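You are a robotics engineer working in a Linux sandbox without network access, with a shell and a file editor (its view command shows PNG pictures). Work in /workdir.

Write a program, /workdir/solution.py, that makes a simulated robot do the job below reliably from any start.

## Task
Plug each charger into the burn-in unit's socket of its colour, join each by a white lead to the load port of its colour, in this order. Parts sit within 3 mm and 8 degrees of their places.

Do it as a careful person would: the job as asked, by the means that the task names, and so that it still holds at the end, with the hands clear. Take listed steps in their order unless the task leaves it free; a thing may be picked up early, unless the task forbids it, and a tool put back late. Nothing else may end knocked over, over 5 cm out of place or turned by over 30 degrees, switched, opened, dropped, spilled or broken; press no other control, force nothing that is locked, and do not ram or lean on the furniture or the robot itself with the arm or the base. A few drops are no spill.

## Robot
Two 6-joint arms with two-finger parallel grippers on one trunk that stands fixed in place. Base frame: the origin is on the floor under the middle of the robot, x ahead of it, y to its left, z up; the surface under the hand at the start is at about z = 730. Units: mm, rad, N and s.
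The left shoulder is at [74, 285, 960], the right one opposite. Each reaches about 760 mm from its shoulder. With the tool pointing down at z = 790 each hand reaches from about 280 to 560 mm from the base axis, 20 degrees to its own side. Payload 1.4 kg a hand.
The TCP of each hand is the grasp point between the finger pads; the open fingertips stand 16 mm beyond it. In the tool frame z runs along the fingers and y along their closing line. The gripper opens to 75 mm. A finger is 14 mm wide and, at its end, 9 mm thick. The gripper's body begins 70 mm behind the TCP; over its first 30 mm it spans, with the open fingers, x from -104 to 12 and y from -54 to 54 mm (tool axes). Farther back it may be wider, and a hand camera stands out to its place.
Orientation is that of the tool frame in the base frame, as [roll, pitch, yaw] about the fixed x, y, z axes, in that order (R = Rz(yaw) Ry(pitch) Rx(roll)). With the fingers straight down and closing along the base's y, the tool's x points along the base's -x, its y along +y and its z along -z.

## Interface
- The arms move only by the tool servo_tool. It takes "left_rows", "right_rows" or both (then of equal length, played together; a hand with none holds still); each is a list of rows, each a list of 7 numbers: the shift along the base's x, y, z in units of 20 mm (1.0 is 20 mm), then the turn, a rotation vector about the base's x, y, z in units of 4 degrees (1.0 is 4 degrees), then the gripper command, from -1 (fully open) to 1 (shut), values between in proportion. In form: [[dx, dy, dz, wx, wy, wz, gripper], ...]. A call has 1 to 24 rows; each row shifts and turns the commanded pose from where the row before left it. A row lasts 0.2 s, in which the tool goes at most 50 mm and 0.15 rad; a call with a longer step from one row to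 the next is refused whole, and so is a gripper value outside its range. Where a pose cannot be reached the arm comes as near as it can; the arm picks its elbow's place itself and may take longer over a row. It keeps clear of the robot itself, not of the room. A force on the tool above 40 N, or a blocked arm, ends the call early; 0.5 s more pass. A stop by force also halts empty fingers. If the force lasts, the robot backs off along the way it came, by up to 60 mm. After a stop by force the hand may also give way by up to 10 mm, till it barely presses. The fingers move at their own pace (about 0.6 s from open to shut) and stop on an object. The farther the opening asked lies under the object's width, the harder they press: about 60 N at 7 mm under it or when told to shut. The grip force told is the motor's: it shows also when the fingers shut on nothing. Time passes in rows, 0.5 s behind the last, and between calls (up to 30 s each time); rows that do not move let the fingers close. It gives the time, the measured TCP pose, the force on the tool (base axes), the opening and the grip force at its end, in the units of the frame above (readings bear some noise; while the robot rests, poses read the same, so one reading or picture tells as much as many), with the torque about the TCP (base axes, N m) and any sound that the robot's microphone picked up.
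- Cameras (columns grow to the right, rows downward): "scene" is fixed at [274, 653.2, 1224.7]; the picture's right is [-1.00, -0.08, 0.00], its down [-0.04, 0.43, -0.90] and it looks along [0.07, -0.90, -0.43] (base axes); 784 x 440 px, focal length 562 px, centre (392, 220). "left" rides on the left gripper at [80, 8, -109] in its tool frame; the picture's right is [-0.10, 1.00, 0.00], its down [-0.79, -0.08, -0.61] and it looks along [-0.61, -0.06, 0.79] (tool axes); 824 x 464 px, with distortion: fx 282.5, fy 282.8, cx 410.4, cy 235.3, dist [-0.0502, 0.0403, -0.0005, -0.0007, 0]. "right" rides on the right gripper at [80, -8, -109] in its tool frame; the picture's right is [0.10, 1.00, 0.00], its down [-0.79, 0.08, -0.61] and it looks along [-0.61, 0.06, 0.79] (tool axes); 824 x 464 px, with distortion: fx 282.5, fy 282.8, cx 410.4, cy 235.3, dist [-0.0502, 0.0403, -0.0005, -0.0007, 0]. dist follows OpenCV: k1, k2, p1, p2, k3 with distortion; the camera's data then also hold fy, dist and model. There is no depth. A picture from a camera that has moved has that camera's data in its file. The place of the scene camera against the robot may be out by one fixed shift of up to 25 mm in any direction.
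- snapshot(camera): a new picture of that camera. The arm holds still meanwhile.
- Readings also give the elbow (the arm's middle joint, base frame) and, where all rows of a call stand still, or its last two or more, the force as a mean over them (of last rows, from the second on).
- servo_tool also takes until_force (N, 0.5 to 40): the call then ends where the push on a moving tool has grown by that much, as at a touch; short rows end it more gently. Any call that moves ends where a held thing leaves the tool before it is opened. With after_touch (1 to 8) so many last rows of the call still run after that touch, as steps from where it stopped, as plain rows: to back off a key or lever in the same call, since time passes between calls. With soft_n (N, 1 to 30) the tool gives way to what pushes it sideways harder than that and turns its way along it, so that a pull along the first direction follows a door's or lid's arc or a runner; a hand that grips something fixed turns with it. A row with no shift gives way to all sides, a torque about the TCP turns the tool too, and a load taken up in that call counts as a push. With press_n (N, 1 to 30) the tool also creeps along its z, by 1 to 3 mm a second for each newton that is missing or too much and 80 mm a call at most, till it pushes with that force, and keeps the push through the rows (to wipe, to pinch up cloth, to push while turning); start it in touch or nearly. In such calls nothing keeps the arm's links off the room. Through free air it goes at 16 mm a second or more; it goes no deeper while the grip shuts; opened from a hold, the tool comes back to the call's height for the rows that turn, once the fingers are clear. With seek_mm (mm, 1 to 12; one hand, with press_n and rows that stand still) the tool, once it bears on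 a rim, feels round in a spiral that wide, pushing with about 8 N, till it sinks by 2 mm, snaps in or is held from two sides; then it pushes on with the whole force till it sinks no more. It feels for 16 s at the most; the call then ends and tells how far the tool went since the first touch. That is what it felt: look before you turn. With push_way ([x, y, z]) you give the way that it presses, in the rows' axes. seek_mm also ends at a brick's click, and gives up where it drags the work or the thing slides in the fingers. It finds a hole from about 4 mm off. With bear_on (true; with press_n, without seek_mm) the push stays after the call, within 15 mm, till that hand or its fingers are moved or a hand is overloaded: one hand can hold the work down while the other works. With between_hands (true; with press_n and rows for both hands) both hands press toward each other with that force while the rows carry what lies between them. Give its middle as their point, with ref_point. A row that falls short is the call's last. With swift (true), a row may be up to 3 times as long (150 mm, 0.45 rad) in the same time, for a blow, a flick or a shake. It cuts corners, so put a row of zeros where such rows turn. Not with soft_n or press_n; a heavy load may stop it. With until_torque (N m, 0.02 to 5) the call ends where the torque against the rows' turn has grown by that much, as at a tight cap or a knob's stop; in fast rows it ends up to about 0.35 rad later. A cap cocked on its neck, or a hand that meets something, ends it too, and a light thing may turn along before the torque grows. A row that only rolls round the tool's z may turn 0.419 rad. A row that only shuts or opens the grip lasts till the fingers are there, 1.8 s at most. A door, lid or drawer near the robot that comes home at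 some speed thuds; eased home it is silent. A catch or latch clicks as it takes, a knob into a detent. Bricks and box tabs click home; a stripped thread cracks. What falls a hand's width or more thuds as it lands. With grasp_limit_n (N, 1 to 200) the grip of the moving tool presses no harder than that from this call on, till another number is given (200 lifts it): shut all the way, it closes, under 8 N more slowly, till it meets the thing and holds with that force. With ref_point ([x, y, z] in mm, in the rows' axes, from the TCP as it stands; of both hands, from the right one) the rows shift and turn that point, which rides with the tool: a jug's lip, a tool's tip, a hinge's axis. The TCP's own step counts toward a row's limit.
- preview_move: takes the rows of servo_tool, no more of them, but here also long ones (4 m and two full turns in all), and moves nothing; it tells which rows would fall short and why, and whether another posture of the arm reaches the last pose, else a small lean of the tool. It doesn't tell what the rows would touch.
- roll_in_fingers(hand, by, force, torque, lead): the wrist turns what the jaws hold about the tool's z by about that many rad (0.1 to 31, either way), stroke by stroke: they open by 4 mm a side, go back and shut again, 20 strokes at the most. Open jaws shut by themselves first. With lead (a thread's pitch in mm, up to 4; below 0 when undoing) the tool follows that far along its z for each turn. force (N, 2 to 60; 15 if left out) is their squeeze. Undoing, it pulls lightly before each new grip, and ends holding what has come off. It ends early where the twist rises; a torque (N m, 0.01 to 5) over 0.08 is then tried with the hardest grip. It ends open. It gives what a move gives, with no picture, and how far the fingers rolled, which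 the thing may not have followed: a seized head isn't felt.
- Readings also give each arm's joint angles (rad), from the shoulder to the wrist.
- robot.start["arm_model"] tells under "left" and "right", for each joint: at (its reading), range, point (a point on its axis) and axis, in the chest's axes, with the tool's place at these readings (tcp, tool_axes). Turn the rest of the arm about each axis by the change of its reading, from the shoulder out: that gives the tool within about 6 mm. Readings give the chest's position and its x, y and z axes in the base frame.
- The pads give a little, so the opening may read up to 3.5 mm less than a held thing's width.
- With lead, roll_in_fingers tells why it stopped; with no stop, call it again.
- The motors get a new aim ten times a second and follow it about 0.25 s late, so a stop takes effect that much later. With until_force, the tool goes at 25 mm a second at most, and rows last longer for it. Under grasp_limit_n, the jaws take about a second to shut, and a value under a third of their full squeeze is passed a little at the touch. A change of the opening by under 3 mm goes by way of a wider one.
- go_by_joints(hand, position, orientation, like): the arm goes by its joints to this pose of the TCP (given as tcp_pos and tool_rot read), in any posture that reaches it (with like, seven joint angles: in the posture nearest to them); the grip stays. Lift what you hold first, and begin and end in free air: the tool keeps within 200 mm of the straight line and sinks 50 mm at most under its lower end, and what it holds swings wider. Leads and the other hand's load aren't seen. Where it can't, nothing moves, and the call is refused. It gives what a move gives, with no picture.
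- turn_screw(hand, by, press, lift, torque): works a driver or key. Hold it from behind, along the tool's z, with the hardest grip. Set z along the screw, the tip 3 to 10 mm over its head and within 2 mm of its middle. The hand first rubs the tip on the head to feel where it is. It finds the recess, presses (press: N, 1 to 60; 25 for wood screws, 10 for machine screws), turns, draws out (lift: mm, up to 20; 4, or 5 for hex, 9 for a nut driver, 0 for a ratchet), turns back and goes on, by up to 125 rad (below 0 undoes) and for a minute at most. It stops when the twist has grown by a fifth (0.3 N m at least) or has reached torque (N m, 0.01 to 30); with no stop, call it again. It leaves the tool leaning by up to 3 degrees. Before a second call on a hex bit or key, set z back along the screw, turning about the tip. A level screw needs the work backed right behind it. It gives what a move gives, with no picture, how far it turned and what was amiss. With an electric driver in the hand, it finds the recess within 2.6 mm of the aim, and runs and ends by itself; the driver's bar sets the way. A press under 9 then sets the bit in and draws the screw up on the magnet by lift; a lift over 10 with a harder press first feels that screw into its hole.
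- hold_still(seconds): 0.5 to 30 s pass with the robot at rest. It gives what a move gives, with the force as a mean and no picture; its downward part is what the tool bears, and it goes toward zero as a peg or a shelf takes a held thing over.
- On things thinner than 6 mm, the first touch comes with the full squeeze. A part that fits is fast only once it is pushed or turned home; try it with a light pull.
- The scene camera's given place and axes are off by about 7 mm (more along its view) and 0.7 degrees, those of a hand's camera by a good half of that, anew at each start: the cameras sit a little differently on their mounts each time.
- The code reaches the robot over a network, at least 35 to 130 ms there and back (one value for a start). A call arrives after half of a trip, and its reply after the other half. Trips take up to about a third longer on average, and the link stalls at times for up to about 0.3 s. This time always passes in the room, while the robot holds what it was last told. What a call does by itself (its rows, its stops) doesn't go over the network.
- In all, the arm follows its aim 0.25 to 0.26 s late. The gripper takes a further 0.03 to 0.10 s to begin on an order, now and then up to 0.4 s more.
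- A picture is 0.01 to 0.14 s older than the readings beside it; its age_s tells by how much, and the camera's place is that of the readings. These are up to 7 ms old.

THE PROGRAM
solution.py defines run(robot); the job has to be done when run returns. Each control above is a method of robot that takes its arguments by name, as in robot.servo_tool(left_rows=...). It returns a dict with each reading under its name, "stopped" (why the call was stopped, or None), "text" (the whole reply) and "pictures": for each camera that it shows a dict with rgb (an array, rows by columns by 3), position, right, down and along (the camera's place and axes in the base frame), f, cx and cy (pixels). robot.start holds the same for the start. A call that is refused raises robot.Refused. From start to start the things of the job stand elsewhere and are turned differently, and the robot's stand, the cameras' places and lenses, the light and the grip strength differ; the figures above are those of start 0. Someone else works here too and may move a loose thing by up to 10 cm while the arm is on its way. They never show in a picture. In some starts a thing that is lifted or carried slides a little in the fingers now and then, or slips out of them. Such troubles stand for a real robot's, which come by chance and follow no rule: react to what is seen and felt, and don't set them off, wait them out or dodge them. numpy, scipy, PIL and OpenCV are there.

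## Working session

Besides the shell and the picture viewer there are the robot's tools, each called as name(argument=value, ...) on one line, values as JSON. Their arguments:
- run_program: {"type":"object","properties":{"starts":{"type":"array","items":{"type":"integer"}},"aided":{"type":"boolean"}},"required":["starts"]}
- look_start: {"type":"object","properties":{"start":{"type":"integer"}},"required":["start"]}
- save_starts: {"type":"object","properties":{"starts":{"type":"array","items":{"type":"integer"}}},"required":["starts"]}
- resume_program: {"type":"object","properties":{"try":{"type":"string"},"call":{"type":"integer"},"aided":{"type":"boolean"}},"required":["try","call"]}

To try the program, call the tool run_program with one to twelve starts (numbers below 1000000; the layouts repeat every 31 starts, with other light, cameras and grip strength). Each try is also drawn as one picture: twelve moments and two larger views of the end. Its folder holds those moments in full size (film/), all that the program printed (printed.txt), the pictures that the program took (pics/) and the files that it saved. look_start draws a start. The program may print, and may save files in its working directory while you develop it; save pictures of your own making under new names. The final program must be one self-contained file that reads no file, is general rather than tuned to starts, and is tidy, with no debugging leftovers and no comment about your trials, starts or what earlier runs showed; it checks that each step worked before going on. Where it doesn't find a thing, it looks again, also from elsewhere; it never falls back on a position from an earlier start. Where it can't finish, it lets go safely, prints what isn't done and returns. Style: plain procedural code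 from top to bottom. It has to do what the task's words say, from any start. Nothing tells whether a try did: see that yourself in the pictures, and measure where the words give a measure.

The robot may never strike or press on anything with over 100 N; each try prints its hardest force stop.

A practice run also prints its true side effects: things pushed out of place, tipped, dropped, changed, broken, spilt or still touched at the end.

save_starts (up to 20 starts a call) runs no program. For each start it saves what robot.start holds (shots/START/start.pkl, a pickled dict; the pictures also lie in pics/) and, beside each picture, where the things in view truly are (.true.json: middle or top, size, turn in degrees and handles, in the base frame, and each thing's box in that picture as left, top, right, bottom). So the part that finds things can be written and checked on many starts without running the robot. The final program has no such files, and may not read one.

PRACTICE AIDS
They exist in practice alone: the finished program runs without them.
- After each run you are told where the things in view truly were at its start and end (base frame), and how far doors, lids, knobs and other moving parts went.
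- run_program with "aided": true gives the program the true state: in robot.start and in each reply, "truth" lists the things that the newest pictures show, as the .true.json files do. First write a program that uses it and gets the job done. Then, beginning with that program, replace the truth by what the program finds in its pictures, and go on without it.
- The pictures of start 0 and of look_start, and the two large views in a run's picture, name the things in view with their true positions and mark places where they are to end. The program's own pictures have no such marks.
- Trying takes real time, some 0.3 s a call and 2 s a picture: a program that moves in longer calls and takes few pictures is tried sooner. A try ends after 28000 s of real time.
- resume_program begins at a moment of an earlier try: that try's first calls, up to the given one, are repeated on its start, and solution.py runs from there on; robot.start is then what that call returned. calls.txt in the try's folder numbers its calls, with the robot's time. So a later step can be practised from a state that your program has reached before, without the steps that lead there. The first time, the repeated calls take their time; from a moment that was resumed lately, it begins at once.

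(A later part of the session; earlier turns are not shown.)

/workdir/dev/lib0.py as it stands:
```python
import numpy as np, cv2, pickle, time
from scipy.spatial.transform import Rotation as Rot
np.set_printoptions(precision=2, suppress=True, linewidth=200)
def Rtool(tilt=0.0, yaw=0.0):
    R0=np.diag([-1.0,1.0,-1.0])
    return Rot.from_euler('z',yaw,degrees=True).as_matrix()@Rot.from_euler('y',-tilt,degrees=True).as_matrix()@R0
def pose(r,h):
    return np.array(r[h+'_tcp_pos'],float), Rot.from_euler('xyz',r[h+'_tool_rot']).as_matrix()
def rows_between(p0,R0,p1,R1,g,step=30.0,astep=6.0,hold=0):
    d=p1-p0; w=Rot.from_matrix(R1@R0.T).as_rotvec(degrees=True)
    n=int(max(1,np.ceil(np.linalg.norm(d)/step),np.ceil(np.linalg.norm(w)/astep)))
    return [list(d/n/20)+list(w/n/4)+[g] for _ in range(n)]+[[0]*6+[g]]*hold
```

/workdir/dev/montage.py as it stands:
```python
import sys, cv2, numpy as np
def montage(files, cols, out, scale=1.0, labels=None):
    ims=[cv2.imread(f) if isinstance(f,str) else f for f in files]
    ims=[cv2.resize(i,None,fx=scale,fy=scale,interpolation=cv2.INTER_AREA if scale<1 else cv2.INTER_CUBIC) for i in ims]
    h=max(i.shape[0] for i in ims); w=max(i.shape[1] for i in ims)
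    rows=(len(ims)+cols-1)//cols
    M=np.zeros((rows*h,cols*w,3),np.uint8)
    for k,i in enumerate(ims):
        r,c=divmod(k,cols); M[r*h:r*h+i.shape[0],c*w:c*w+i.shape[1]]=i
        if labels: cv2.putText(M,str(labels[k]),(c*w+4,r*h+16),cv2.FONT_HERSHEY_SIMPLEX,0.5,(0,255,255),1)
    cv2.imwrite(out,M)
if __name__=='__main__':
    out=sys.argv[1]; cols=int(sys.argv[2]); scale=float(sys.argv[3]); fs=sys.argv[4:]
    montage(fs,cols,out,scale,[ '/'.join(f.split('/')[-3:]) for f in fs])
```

```bash
cd /workdir; python3 dev/montage.py dev/m.png 4 0.5 shots/{1,2,3,4,5,6,7,8,9,10,11,12,13,14,15,16,17,18,19,31,32,33,34,35}/pics/000_right.png
python3 - <<'E'
import json
for s in (0,31,1,32):
    th=json.load(open(f'/workdir/shots/{s}/pics/000_right.true.json'))['things']
    print(s,[(t['name'][:6],t['centre'][:2],t.get('yaw')) for t in th if 'lead' not in t['name']])
import numpy as np
P=[]
for s in range(20):
    for c in ('right','left','scene'):
        for t in json.load(open(f'/workdir/shots/{s}/pics/000_{c}.true.json'))['things']:
            if 'plug' in t['name']: P.append(t['centre']+[t['yaw']])
P=np.array(P); print(P.min(0),P.max(0))
E
```

```text
0 [('yellow', [513.0, -128.0], -67.0), ('blue c', [503.0, -332.0], -87.0), ('orange', [493.0, 44.0], -122.0), ('purple', [507.0, -26.0], -87.0), ('pink c', [516.0, -240.0], -94.0), ('wide u', [463.0, 146.0], -96.0), ('narrow', [457.0, 104.0], -96.0), ('wide u', [379.0, 16.0], -69.0), ('narrow', [393.0, -24.0], -69.0), ('wide u', [401.0, -134.0], -99.0), ('narrow', [393.0, -175.0], -99.0), ('wide u', [393.0, -220.0], -81.0)]
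31 [('yellow', [513.0, -128.0], -67.0), ('blue c', [503.0, -332.0], -87.0), ('orange', [493.0, 44.0], -122.0), ('purple', [507.0, -26.0], -87.0), ('pink c', [516.0, -240.0], -94.0), ('wide u', [463.0, 146.0], -96.0), ('narrow', [457.0, 104.0], -96.0), ('wide u', [379.0, 16.0], -69.0), ('narrow', [393.0, -24.0], -69.0), ('wide u', [401.0, -134.0], -99.0), ('narrow', [393.0, -175.0], -99.0), ('wide u', [393.0, -220.0], -81.0)]
1 [('yellow', [433.0, -155.0], -87.0), ('blue c', [458.0, -397.0], -89.0), ('orange', [464.0, 29.0], -109.0), ('purple', [455.0, -90.0], -78.0), ('pink c', [459.0, -292.0], -114.0), ('wide u', [342.0, 96.0], -66.0), ('narrow', [358.0, 57.0], -66.0), ('wide u', [372.0, -74.0], -111.0), ('narrow', [355.0, -113.0], -111.0), ('wide u', [315.0, -165.0], -85.0), ('narrow', [317.0, -207.0], -85.0), ('wide u', [358.0, -248.0], -103.0)]
32 [('yellow', [433.0, -155.0], -87.0), ('blue c', [458.0, -397.0], -89.0), ('orange', [464.0, 29.0], -109.0), ('purple', [455.0, -90.0], -78.0), ('pink c', [459.0, -292.0], -114.0), ('wide u', [342.0, 96.0], -66.0), ('narrow', [358.0, 57.0], -66.0), ('wide u', [372.0, -74.0], -111.0), ('narrow', [355.0, -113.0], -111.0), ('wide u', [315.0, -165.0], -85.0), ('narrow', [317.0, -207.0], -85.0), ('wide u', [358.0, -248.0], -103.0)]
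[ 309. -320.  735. -128.] [506. 161. 736. -53.]
```

View /workdir/dev/m.png

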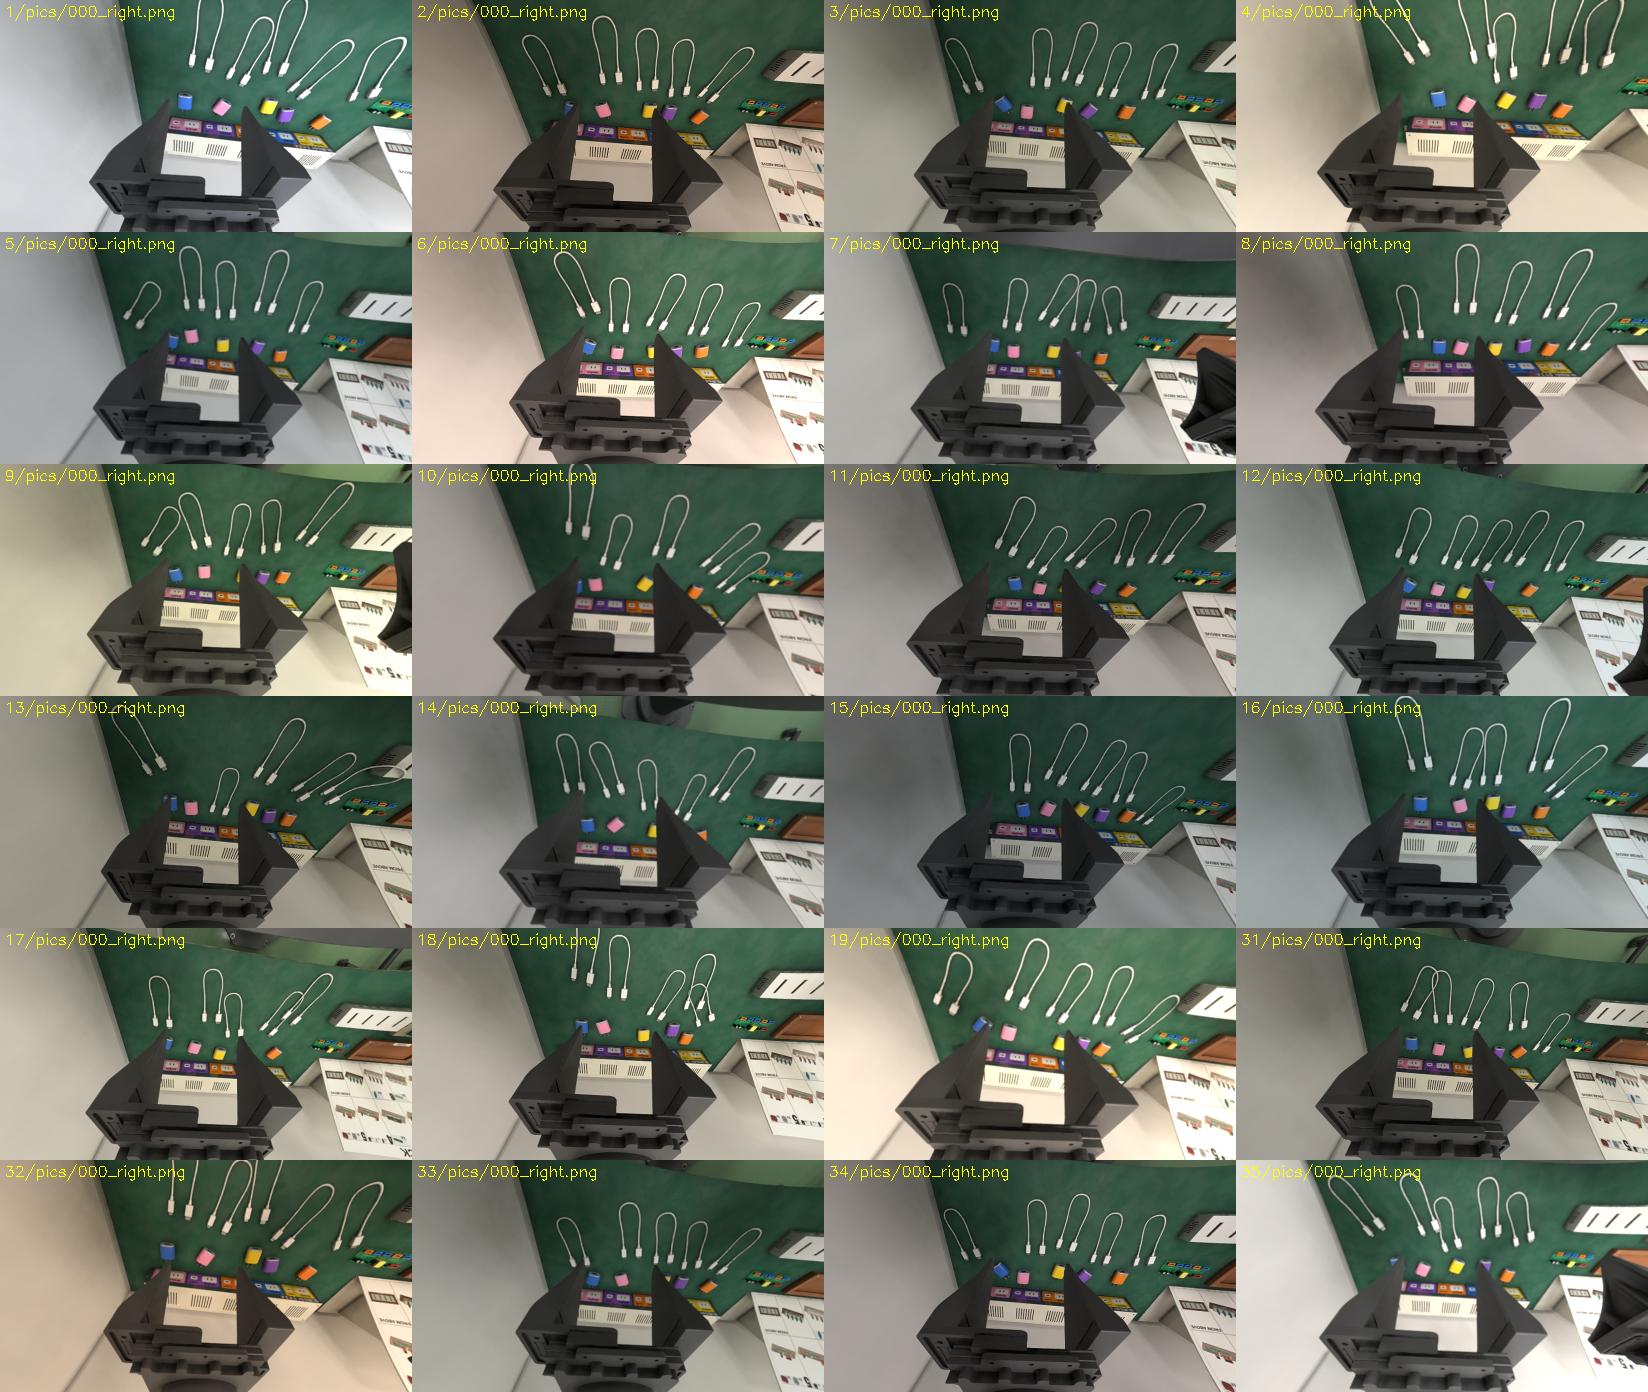

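```bash
cd /workdir; cat dev/lib0.py - > solution.py <<'E'
def run(robot):
    h='right'
    r=robot.start
    p,R=pose(r,h)
    log=[]
    T={t['name']:t for t in r['truth'] if 'charger' in t['name']}
    C=np.mean([t['centre'] for t in T.values()],0)
    fx=C[0]+85; cy=C[1]
    print(fx,cy,time.time())
    def go(p1,R1,g=-1,hold=2,**k):
        nonlocal p,R,r
        p1=np.array(p1,float)
        t=time.time()
        rows=rows_between(p,R,p1,R1,g,hold=hold)
        pv=robot.preview_move(right_rows=rows)
        print(pv['text'][:300])
        r=robot.servo_tool(right_rows=rows,**k)
        p,R=p1,R1
        q,Q=pose(r,h)
        print('cmd',p,'err',q-p,'rot err',Rot.from_matrix(Q@R.T).as_rotvec(degrees=True),'F',r[h+'_contact_force'],'t',r['time_s'],r['stopped'],round(time.time()-t,2))
    def snap(c='right'):
        s=robot.snapshot(camera=c); s['reading']=r; log.append(s)
    go([fx-200,cy-100,900],Rtool(20)); snap()
    go([fx-130,cy-100,830],Rtool(35)); snap()
    for dy in (-190,-95,0,95):
        go([fx-35,cy+dy,800],Rtool(45)); snap()
    go([fx-45,cy,800],Rtool(45,35)); snap()
    go([fx-45,cy-95,800],Rtool(45,-35)); snap()
    go([fx-30,cy-95,795],Rtool(55,0)); snap(); snap('scene')
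    go([fx-60,cy-95,820],Rtool(35,0)); snap()
    c=np.array(T['pink charger']['centre']); yaw=T['pink charger']['yaw']+90
    go(c+[0,0,60],Rtool(30,yaw)); snap()
    go(c+[0,0,50],Rtool(20,yaw+50)); snap()
    go(c+[-20,0,60],Rtool(0,yaw+90)); snap()
    w=[t for t in r['truth'] if 'wide' in t['name']]; w.sort(key=lambda t:t['centre'][1])
    c=np.array(w[1]['centre'])+[0,-20,0]; yaw=w[1]['yaw']+90
    go(c+[0,0,70],Rtool(0,yaw+90)); 
    go(c+[0,0,35],Rtool(0,yaw+90)); snap()
    go(c+[0,0,35],Rtool(30,yaw+90)); snap()
    go(c+[0,0,35],Rtool(20,yaw+45)); snap()
    go(c+[30,0,35],Rtool(0,yaw)); snap()
    go(c+[20,0,35],Rtool(30,yaw)); snap()
    for g in (0,0.5,0.7,1):
        go(p,R,g=g,hold=4); snap(); print(g,r['right_grip_width'])
    print(time.time())
    pickle.dump(log,open('log.pkl','wb'))
E
```

```text
(no output)
```

run_program(starts=[1,6], aided=true)

```text
start 1: the program ran to its end; ended at 52 s after 69 calls; force stops 0; side effects: none; picture: runs/005_start1/film.png
truly, at the start (base frame, mm): yellow charger middle [433.0, -155.0, 740.0], turned -87.0 degrees; blue charger middle [458.0, -397.0, 740.0], turned -89.0 degrees; orange charger middle [464.0, 29.0, 740.0], turned -109.0 degrees; purple charger middle [455.0, -90.0, 740.0], turned -78.0 degrees; pink charger middle [459.0, -292.0, 740.0], turned -114.0 degrees; white lead middle [278.0, 44.0, 733.0]; wide usb plug middle [342.0, 96.0, 735.0], turned -66.0 degrees; narrow usb plug middle [358.0, 57.0, 735.0], turned -66.0 degrees; white lead middle [290.0, -66.0, 733.0]; wide usb plug middle [372.0, -74.0, 735.0], turned -111.0 degrees; narrow usb plug middle [355.0, -113.0, 735.0], turned -111.0 degrees; white lead middle [238.0, -194.0, 733.0]; wide usb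 plug middle [315.0, -165.0, 735.0], turned -85.0 degrees; narrow usb plug middle [317.0, -207.0, 735.0], turned -85.0 degrees; white lead middle [276.0, -251.0, 733.0]; wide usb plug middle [358.0, -248.0, 735.0], turned -103.0 degrees
truly, at the end (base frame, mm): yellow charger middle [433.0, -155.0, 740.0], turned -87.0 degrees; blue charger middle [458.0, -397.0, 740.0], turned -89.0 degrees; orange charger middle [464.0, 29.0, 740.0], turned -109.0 degrees; purple charger middle [455.0, -90.0, 740.0], turned -78.0 degrees; pink charger middle [459.0, -292.0, 740.0], turned -114.0 degrees; white lead middle [278.0, 44.0, 733.0]; wide usb plug middle [342.0, 96.0, 735.0], turned -66.0 degrees; narrow usb plug middle [358.0, 57.0, 735.0], turned -66.0 degrees; white lead middle [290.0, -66.0, 733.0]; wide usb plug middle [372.0, -74.0, 735.0], turned -111.0 degrees; narrow usb plug middle [355.0, -113.0, 735.0], turned -111.0 degrees; white lead middle [238.0, -194.0, 733.0]; wide usb plug middle [315.0, -165.0, 735.0], turned -85.0 degrees; narrow usb plug middle [317.0, -207.0, 735.0], turned -85.0 degrees; white lead middle [276.0, -251.0, 733.0]; wide usb plug middle [358.0, -248.0, 735.0], turned -103.0 degrees
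 -181.   800. ] err [-0.6  4.8  2.6] rot err [ 0.27 -0.43  0.65] F [-1.9, -1.2, 0.3] t 9.9 None 1.31
every row is in reach
cmd [503.8 -86.  800. ] err [-0.1  2.8  3.5] rot err [ 0.43 -0.26  0.81] F [-2.4, -1.5, 0.4] t 11.8 None 1.61
every row is in reach
cmd [ 493.8 -181.   800. ] err [-11.2  13.6  -3.6] rot err [2.88 2.63 0.99] F [-2.7, 3.8, 0.4] t 14.2 None 1.82
every row is in reach
cmd [ 493.8 -276.   800. ] err [-7.  16.6 -4.7] rot err [3.62 2.37 4.29] F [-7.5, 4.0, 4.4] t 17.7 None 4.09
every row is in reach
cmd [ 508.8 -276.   795. ] err [-4.  -1.9 -2.7] rot err [-0.65  1.2  -0.88] F [-2.5, -0.4, 3.2] t 20.3 None 2.67
every row is in reach
cmd [ 478.8 -276.   820. ] err [ 0.   1.3 -1.7] rot err [-0.82 -0.19  0.31] F [0.5, -0.4, -1.1] t 22.3 None 2.12
every row is in reach
cmd [ 459. -292.  800.] err [1.9 2.9 0.4] rot err [ 0.2  -0.61  0.78] F [-1.3, -0.9, 0.5] t 24.4 None 2.25
every row is in reach
cmd [ 459. -292.  790.] err [1.  1.5 1.3] rot err [-0.37 -0.17 -0.73] F [-2.7, -0.9, 0.2] t 27.4 None 3.12
every row is in reach
cmd [ 439. -292.  800.] err [-0.2  2.5  0.8] rot err [ 0.4  -0.08 -0.59] F [0.4, 0.0, 0.2] t 30.1 None 3.11
every row is in reach
cmd [ 315. -185.  805.] err [-3.9  0.6 -3.5] rot err [-0.06  0.72 -0.14] F [1.0, 1.2, -0.3] t 32.5 None 2.55
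every row is in reach
cmd [ 315. -185.  770.] err [-3.1  1.2 -1. ] rot err [ 0.03  0.32 -0.2 ] F [0.7, 0.2, 0.9] t 33.9 None 2.45
every row is in reach
cmd [ 315. -185.  770.] err [-2.3 -0.9 -1.8] rot err [-0.93  0.35 -0.36] F [0.7, 0.3, -0.4] t 36.1 None 2.1
every row is in reach
cmd [ 315. -185.  770.] err [-4.2  1.3 -1.2] rot err [0.   0.46 0.81] F [0.3, 0.2, 0.0] t 38.8 None 2.21
every row is in reach
cmd [ 345. -185.  770.] err [-0.5  2.2  0. ] rot err [ 0.76 -0.33  0.48] F [-1.1, -0.2, 0.4] t 41.8 None 2.36
every row is in reach
cmd [ 335. -185.  770.] err [-4.4  1.7 -3. ] rot err [-0.05  0.84  0.84] F [2.0, 0.0, -0.2] t 43.9 None 1.87
every row is in reach
cmd [ 335. -185.  770.] err [-2.8  1.8 -2.3] rot err [0.03 0.5  0.52] F [0.5, 0.1, -1.6] t 45.9 None 1.67
0 38.2
every row is in reach
cmd [ 335. -185.  770.] err [-3.7  1.8 -2.4] rot err [0.03 0.5  0.64] F [0.6, 0.4, -1.2] t 48.0 None 1.85
0.5 18.8
every row is in reach
cmd [ 335. -185.  770.] err [-3.5  1.4 -2.7] rot err [0.02 0.61 0.52] F [0.2, 0.4, -1.2] t 49.9 None 1.76
0.7 11.0
every row is in reach
cmd [ 335. -185.  770.] err [-3.6  1.8 -2.6] rot err [0.08 0.56 0.67] F [-0.3, 0.2, -0.1] t 51.9 None 1.63
1 0.1
1797845224.9703677

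start 6: the program ran to its end; ended at 54 s after 69 calls; force stops 0; side effects: none; picture: runs/005_start6/film.png
truly, at the start (base frame, mm): yellow charger middle [502.0, -122.0, 740.0], turned -74.0 degrees; blue charger middle [500.0, -338.0, 740.0], turned -110.0 degrees; orange charger middle [489.0, 42.0, 740.0], turned -68.0 degrees; purple charger middle [500.0, -46.0, 740.0], turned -71.0 degrees; pink charger middle [517.0, -244.0, 740.0], turned -90.0 degrees; white lead middle [363.0, 111.0, 733.0]; wide usb plug middle [438.0, 144.0, 735.0], turned -82.0 degrees; narrow usb plug middle [443.0, 102.0, 735.0], turned -82.0 degrees; white lead middle [327.0, -19.0, 733.0]; wide usb plug middle [405.0, 8.0, 735.0], turned -86.0 degrees; narrow usb plug middle [407.0, -34.0, 735.0], turned -86.0 degrees; white lead middle [316.0, -128.0, 733.0]; wide usb plug middle [398.0, -123.0, 735.0], turned -102.0 degrees; narrow usb plug middle [388.0, -164.0, 735.0], turned -102.0 degrees; white lead middle [338.0, -255.0, 733.0]; wide usb plug middle [416.0, -229.0, 735.0], turned -87.0 degrees
truly, at the end (base frame, mm): yellow charger middle [502.0, -122.0, 740.0], turned -74.0 degrees; blue charger middle [500.0, -338.0, 740.0], turned -110.0 degrees; orange charger middle [489.0, 42.0, 740.0], turned -68.0 degrees; purple charger middle [500.0, -46.0, 740.0], turned -71.0 degrees; pink charger middle [517.0, -244.0, 740.0], turned -90.0 degrees; white lead middle [363.0, 111.0, 733.0]; wide usb plug middle [438.0, 144.0, 735.0], turned -82.0 degrees; narrow usb plug middle [443.0, 102.0, 735.0], turned -82.0 degrees; white lead middle [327.0, -19.0, 733.0]; wide usb plug middle [405.0, 8.0, 735.0], turned -86.0 degrees; narrow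 usb plug middle [407.0, -34.0, 735.0], turned -86.0 degrees; white lead middle [316.0, -128.0, 733.0]; wide usb plug middle [398.0, -123.0, 735.0], turned -102.0 degrees; narrow usb plug middle [388.0, -164.0, 735.0], turned -102.0 degrees; white lead middle [338.0, -255.0, 733.0]; wide usb plug middle [416.0, -229.0, 735.0], turned -87.0 degrees
. ] err [0.4 2.3 2.3] rot err [ 0.15 -0.61  0.64] F [-1.9, -1.1, 1.0] t 10.6 None 1.69
every row is in reach
cmd [551.6 -46.6 800. ] err [-0.4  2.7  2. ] rot err [ 0.27 -0.49  0.65] F [-3.3, -1.5, 0.5] t 12.7 None 1.87
every row is in reach
cmd [ 541.6 -141.6  800. ] err [-7.1  5.3 -4.3] rot err [ 1.18  1.79 -0.01] F [-0.3, 2.4, -2.0] t 15.1 None 2.37
every row is in reach
cmd [ 541.6 -236.6  800. ] err [-6.1 19.6 -3.6] rot err [3.59 2.32 4.29] F [-6.7, 4.2, 4.7] t 18.9 None 4.03
every row is in reach
cmd [ 556.6 -236.6  795. ] err [-2.2  0.4 -0.3] rot err [-0.25  0.51 -0.68] F [0.1, 0.1, 0.7] t 21.6 None 3.01
every row is in reach
cmd [ 526.6 -236.6  820. ] err [-0.6 -1.1 -2.4] rot err [-0.63 -0.41  0.44] F [0.1, 0.2, -1.2] t 23.8 None 2.02
every row is in reach
cmd [ 517. -244.  800.] err [-0.2 -0.4  2. ] rot err [-0.42 -0.88 -0.04] F [-2.1, -0.6, 0.7] t 25.2 None 1.41
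every row is in reach
cmd [ 517. -244.  790.] err [ 2.6 -3.   4. ] rot err [-0.95 -0.93 -1.17] F [-2.6, -0.9, 7.2] t 28.2 None 2.79
every row is in reach
cmd [ 497. -244.  800.] err [-0.8  2.3  0.6] rot err [ 0.57 -0.32 -0.59] F [-2.6, -0.3, 0.8] t 31.1 None 2.65
every row is in reach
cmd [ 398. -143.  805.] err [-3.6  1.2 -1.3] rot err [0.09 0.72 0.82] F [2.4, 2.1, -0.3] t 33.3 None 2.39
every row is in reach
cmd [ 398. -143.  770.] err [-2.8  1.   0.7] rot err [0.35 0.26 0.59] F [-0.2, 0.2, 1.0] t 34.9 None 2.28
every row is in reach
cmd [ 398. -143.  770.] err [-3.4 -0.9 -2.6] rot err [-0.65  0.68 -0.37] F [1.2, 0.8, -0.8] t 37.2 None 2.45
every row is in reach
cmd [ 398. -143.  770.] err [1.3 2.3 0.1] rot err [ 0.18 -0.43  0.69] F [-1.1, -1.0, 0.6] t 40.1 None 3.03
every row is in reach
cmd [ 428. -143.  770.] err [0.1 1.9 0.4] rot err [ 0.01 -0.41  0.91] F [-2.8, -1.2, 0.5] t 43.2 None 3.0
every row is in reach
cmd [ 418. -143.  770.] err [-3.9  0.3 -2.6] rot err [-0.24  0.96  0.55] F [1.7, 0.8, -1.1] t 45.5 None 1.84
every row is in reach
cmd [ 418. -143.  770.] err [-3.8  0.7 -2.7] rot err [-0.18  0.77  0.61] F [1.5, -0.3, -0.9] t 47.5 None 1.64
0 37.1
every row is in reach
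cmd [ 418. -143.  770.] err [-2.3  1.7 -1.6] rot err [-0.22  0.55  0.61] F [-0.6, -0.4, -1.2] t 49.6 None 1.81
0.5 19.2
every row is in reach
cmd [ 418. -143.  770.] err [-2.   1.1 -1.7] rot err [-0.22  0.55  0.49] F [1.6, 0.8, -0.9] t 51.8 None 1.57
0.7 11.2
every row is in reach
cmd [ 418. -143.  770.] err [-2.3  1.1 -1.7] rot err [-0.22  0.55  0.49] F [0.9, 0.7, -0.3] t 53.8 None 1.71
1 0.0
1797845210.4132557
```

```bash
cd /workdir; ls runs; cut -c1-200 runs/*_start1/printed.txt; head -1 runs/*_start6/printed.txt; tail -1 runs/*_start6/printed.txt
```

```text
002_start1
003_start0
005_start1
005_start6
538.8 -181.0 1797845113.6970618
every row is in reach
cmd [ 338.8 -281.   900. ] err [-3.2  0.8 -0.7] rot err [0.46 0.81 0.77] F [2.2, -0.4, 1.2] t 1.9 None 2.17
every row is in reach
cmd [ 408.8 -281.   830. ] err [-2.9  1.1 -0.9] rot err [0.83 0.68 0.08] F [-0.6, -0.1, 0.5] t 3.9 None 1.71
every row is in reach
cmd [ 503.8 -371.   800. ] err [-2.6  0.2  0.9] rot err [ 0.23  0.71 -0.84] F [-2.6, 0.4, 0.3] t 6.0 None 2.46
every row is in reach
cmd [ 503.8 -276.   800. ] err [-4.5  1.3 -3.1] rot err [0.01 0.88 0.62] F [-0.4, 0.3, 0.0] t 8.0 None 2.0
every row is in reach
cmd [ 503.8 -181.   800. ] err [-0.6  4.8  2.6] rot err [ 0.27 -0.43  0.65] F [-1.9, -1.2, 0.3] t 9.9 None 1.31
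every row is in reach
cmd [503.8 -86.  800. ] err [-0.1  2.8  3.5] rot err [ 0.43 -0.26  0.81] F [-2.4, -1.5, 0.4] t 11.8 None 1.61
every row is in reach
cmd [ 493.8 -181.   800. ] err [-11.2  13.6  -3.6] rot err [2.88 2.63 0.99] F [-2.7, 3.8, 0.4] t 14.2 None 1.82
every row is in reach
cmd [ 493.8 -276.   800. ] err [-7.  16.6 -4.7] rot err [3.62 2.37 4.29] F [-7.5, 4.0, 4.4] t 17.7 None 4.09
every row is in reach
cmd [ 508.8 -276.   795. ] err [-4.  -1.9 -2.7] rot err [-0.65  1.2  -0.88] F [-2.5, -0.4, 3.2] t 20.3 None 2.67
every row is in reach
cmd [ 478.8 -276.   820. ] err [ 0.   1.3 -1.7] rot err [-0.82 -0.19  0.31] F [0.5, -0.4, -1.1] t 22.3 None 2.12
every row is in reach
cmd [ 459. -292.  800.] err [1.9 2.9 0.4] rot err [ 0.2  -0.61  0.78] F [-1.3, -0.9, 0.5] t 24.4 None 2.25
every row is in reach
cmd [ 459. -292.  790.] err [1.  1.5 1.3] rot err [-0.37 -0.17 -0.73] F [-2.7, -0.9, 0.2] t 27.4 None 3.12
every row is in reach
cmd [ 439. -292.  800.] err [-0.2  2.5  0.8] rot err [ 0.4  -0.08 -0.59] F [0.4, 0.0, 0.2] t 30.1 None 3.11
every row is in reach
cmd [ 315. -185.  805.] err [-3.9  0.6 -3.5] rot err [-0.06  0.72 -0.14] F [1.0, 1.2, -0.3] t 32.5 None 2.55
every row is in reach
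cmd [ 315. -185.  770.] err [-3.1  1.2 -1. ] rot err [ 0.03  0.32 -0.2 ] F [0.7, 0.2, 0.9] t 33.9 None 2.45
every row is in reach
cmd [ 315. -185.  770.] err [-2.3 -0.9 -1.8] rot err [-0.93  0.35 -0.36] F [0.7, 0.3, -0.4] t 36.1 None 2.1
every row is in reach
cmd [ 315. -185.  770.] err [-4.2  1.3 -1.2] rot err [0.   0.46 0.81] F [0.3, 0.2, 0.0] t 38.8 None 2.21
every row is in reach
cmd [ 345. -185.  770.] err [-0.5  2.2  0. ] rot err [ 0.76 -0.33  0.48] F [-1.1, -0.2, 0.4] t 41.8 None 2.36
every row is in reach
cmd [ 335. -185.  770.] err [-4.4  1.7 -3. ] rot err [-0.05  0.84  0.84] F [2.0, 0.0, -0.2] t 43.9 None 1.87
every row is in reach
cmd [ 335. -185.  770.] err [-2.8  1.8 -2.3] rot err [0.03 0.5  0.52] F [0.5, 0.1, -1.6] t 45.9 None 1.67
0 38.2
every row is in reach
cmd [ 335. -185.  770.] err [-3.7  1.8 -2.4] rot err [0.03 0.5  0.64] F [0.6, 0.4, -1.2] t 48.0 None 1.85
0.5 18.8
every row is in reach
cmd [ 335. -185.  770.] err [-3.5  1.4 -2.7] rot err [0.02 0.61 0.52] F [0.2, 0.4, -1.2] t 49.9 None 1.76
0.7 11.0
every row is in reach
cmd [ 335. -185.  770.] err [-3.6  1.8 -2.6] rot err [0.08 0.56 0.67] F [-0.3, 0.2, -0.1] t 51.9 None 1.63
1 0.1
1797845224.9703677
586.6 -141.6 1797845112.6884513
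1797845210.4132557
```

```bash
cd /workdir; ls runs/005_start1/pics/*right.png | tr '\n' ' '; python3 dev/montage.py dev/m.png 2 1.0 $(ls runs/005_start6/pics/*right.png | sed -n '3p;5p;8p;9p;10p;12p;13p;14p')
```

```text
runs/005_start1/pics/000_right.png runs/005_start1/pics/003_right.png runs/005_start1/pics/006_right.png runs/005_start1/pics/010_right.png runs/005_start1/pics/013_right.png runs/005_start1/pics/016_right.png runs/005_start1/pics/020_right.png runs/005_start1/pics/023_right.png runs/005_start1/pics/027_right.png runs/005_start1/pics/030_right.png runs/005_start1/pics/034_right.png runs/005_start1/pics/037_right.png runs/005_start1/pics/041_right.png runs/005_start1/pics/044_right.png runs/005_start1/pics/050_right.png runs/005_start1/pics/053_right.png runs/005_start1/pics/057_right.png runs/005_start1/pics/060_right.png runs/005_start1/pics/064_right.png runs/005_start1/pics/067_right.png runs/005_start1/pics/070_right.png runs/005_start1/pics/074_right.png runs/005_start1/pics/077_right.png 
```

View /workdir/dev/m.png

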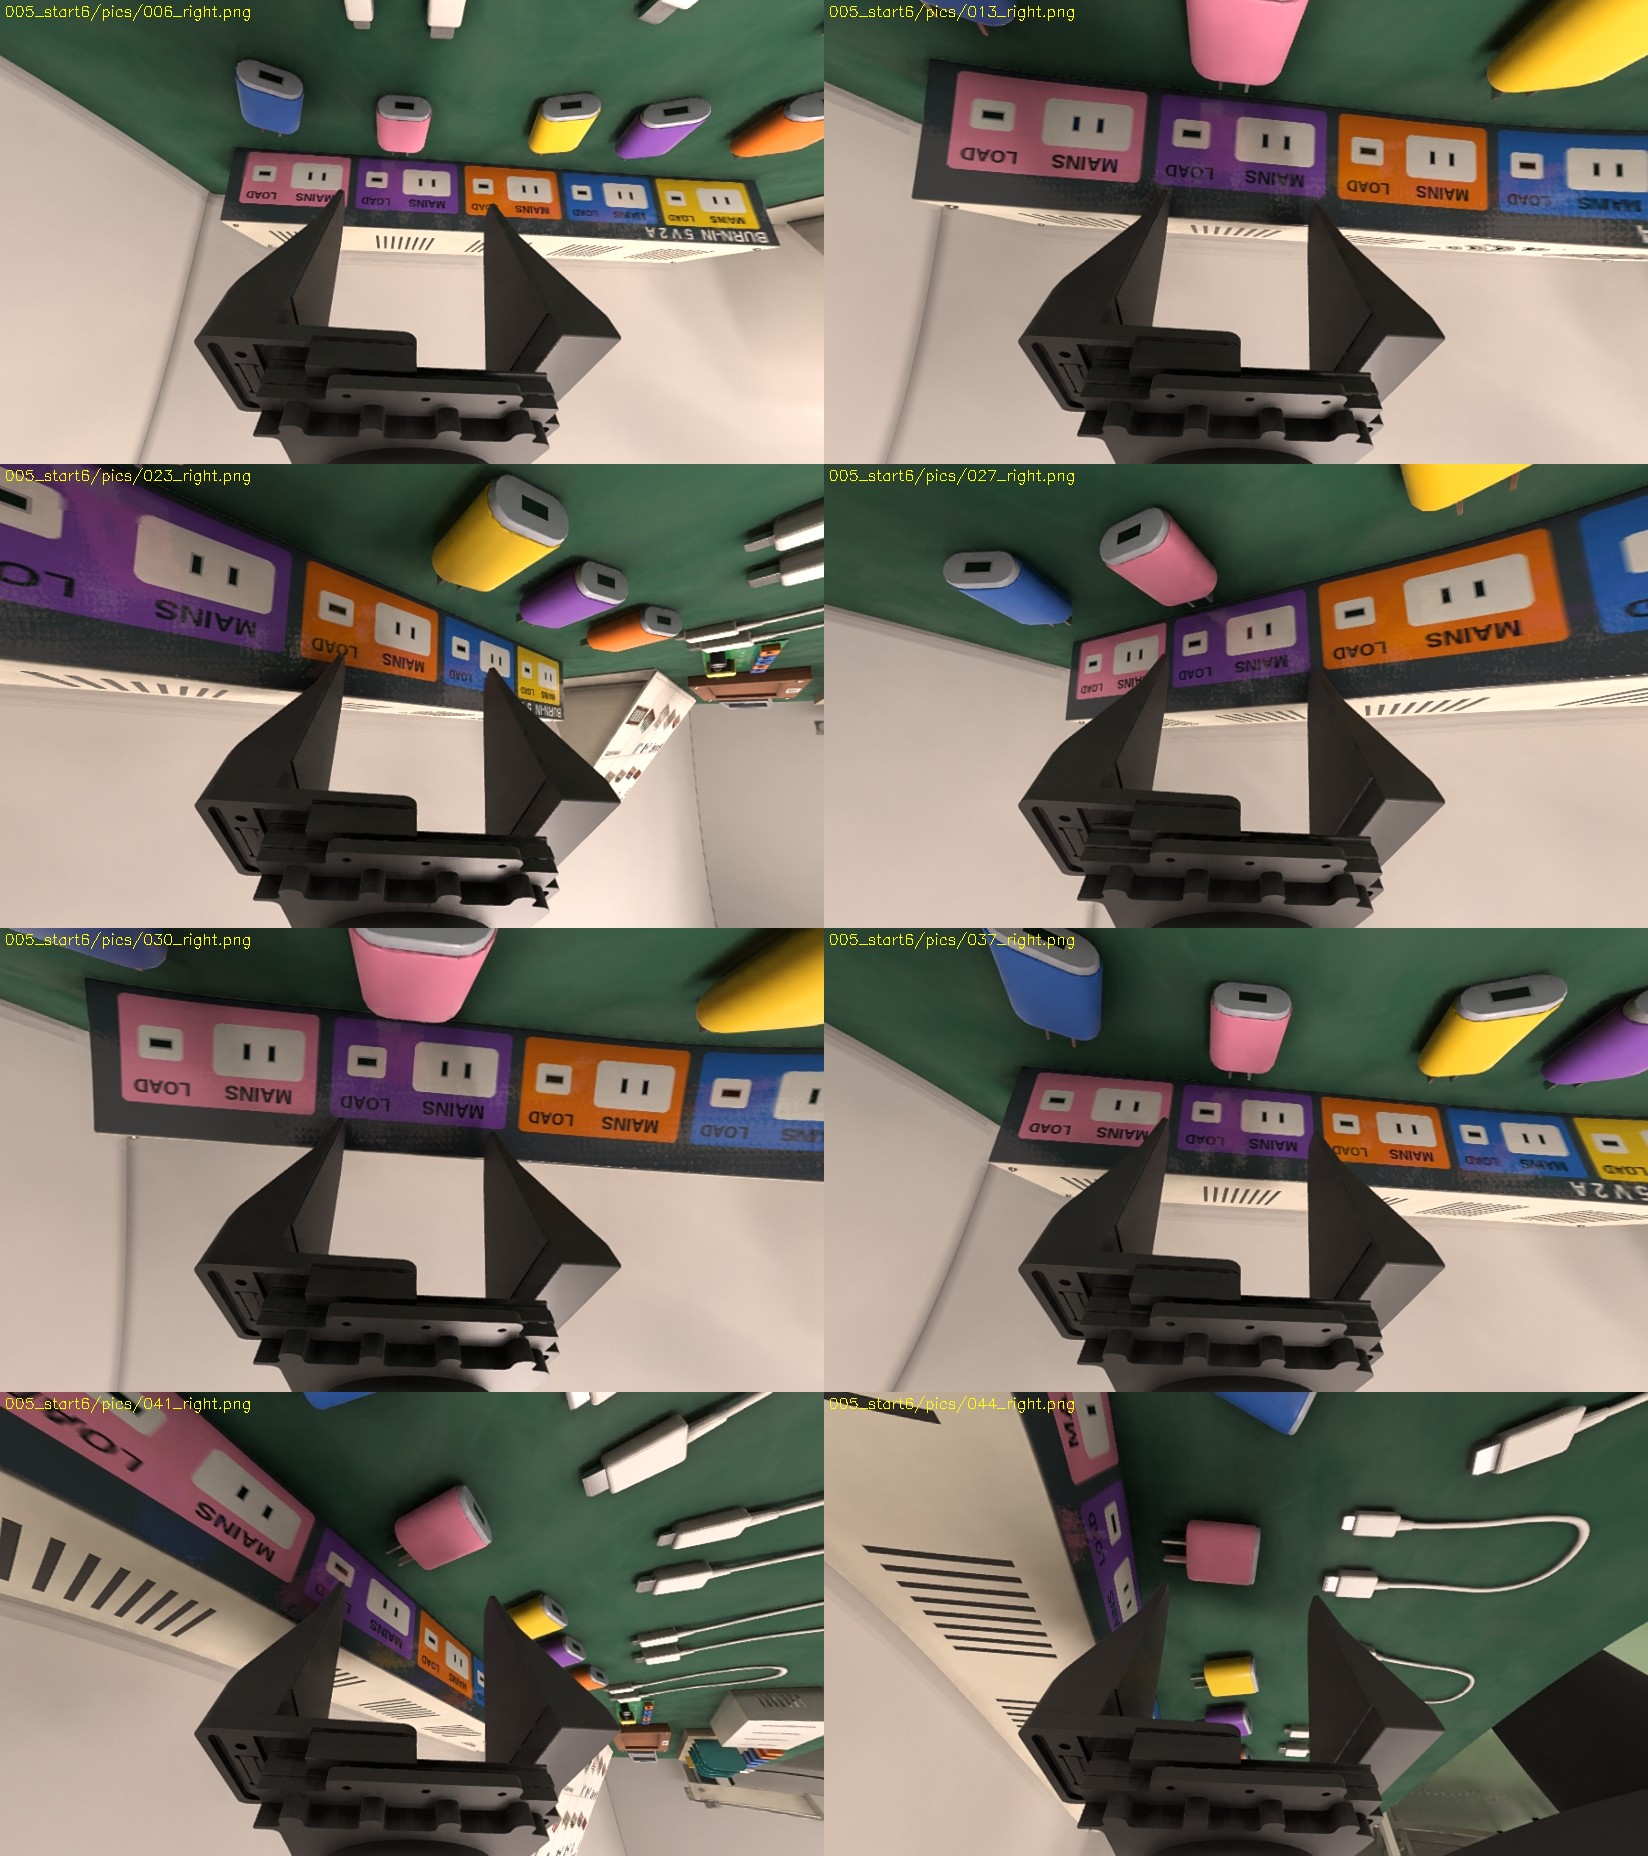

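```bash
cd /workdir; python3 - <<'E'
import cv2,sys,numpy as np
sys.path.insert(0,'dev')
from montage import montage
def crop(f,x,y,w=130,h=90,s=6):
    a=cv2.imread(f)[y:y+h,x:x+w]
    return cv2.resize(a[::-1,::-1],None,fx=s,fy=s,interpolation=cv2.INTER_CUBIC)
d='runs/005_start6/pics/'
montage([crop(d+'030_right.png',130,70,160,110,5),crop(d+'023_right.png',430,0,160,110,5),crop(d+'044_right.png',320,105,160,110,5),crop(d+'044_right.png',485,105,160,110,5)],2,'dev/a.png')
E
python3 dev/montage.py dev/m.png 2 1.0 $(ls runs/005_start6/pics/*right.png | sed -n '15p;16p;17p;18p;21p;23p')
```

```text
(no output)
```

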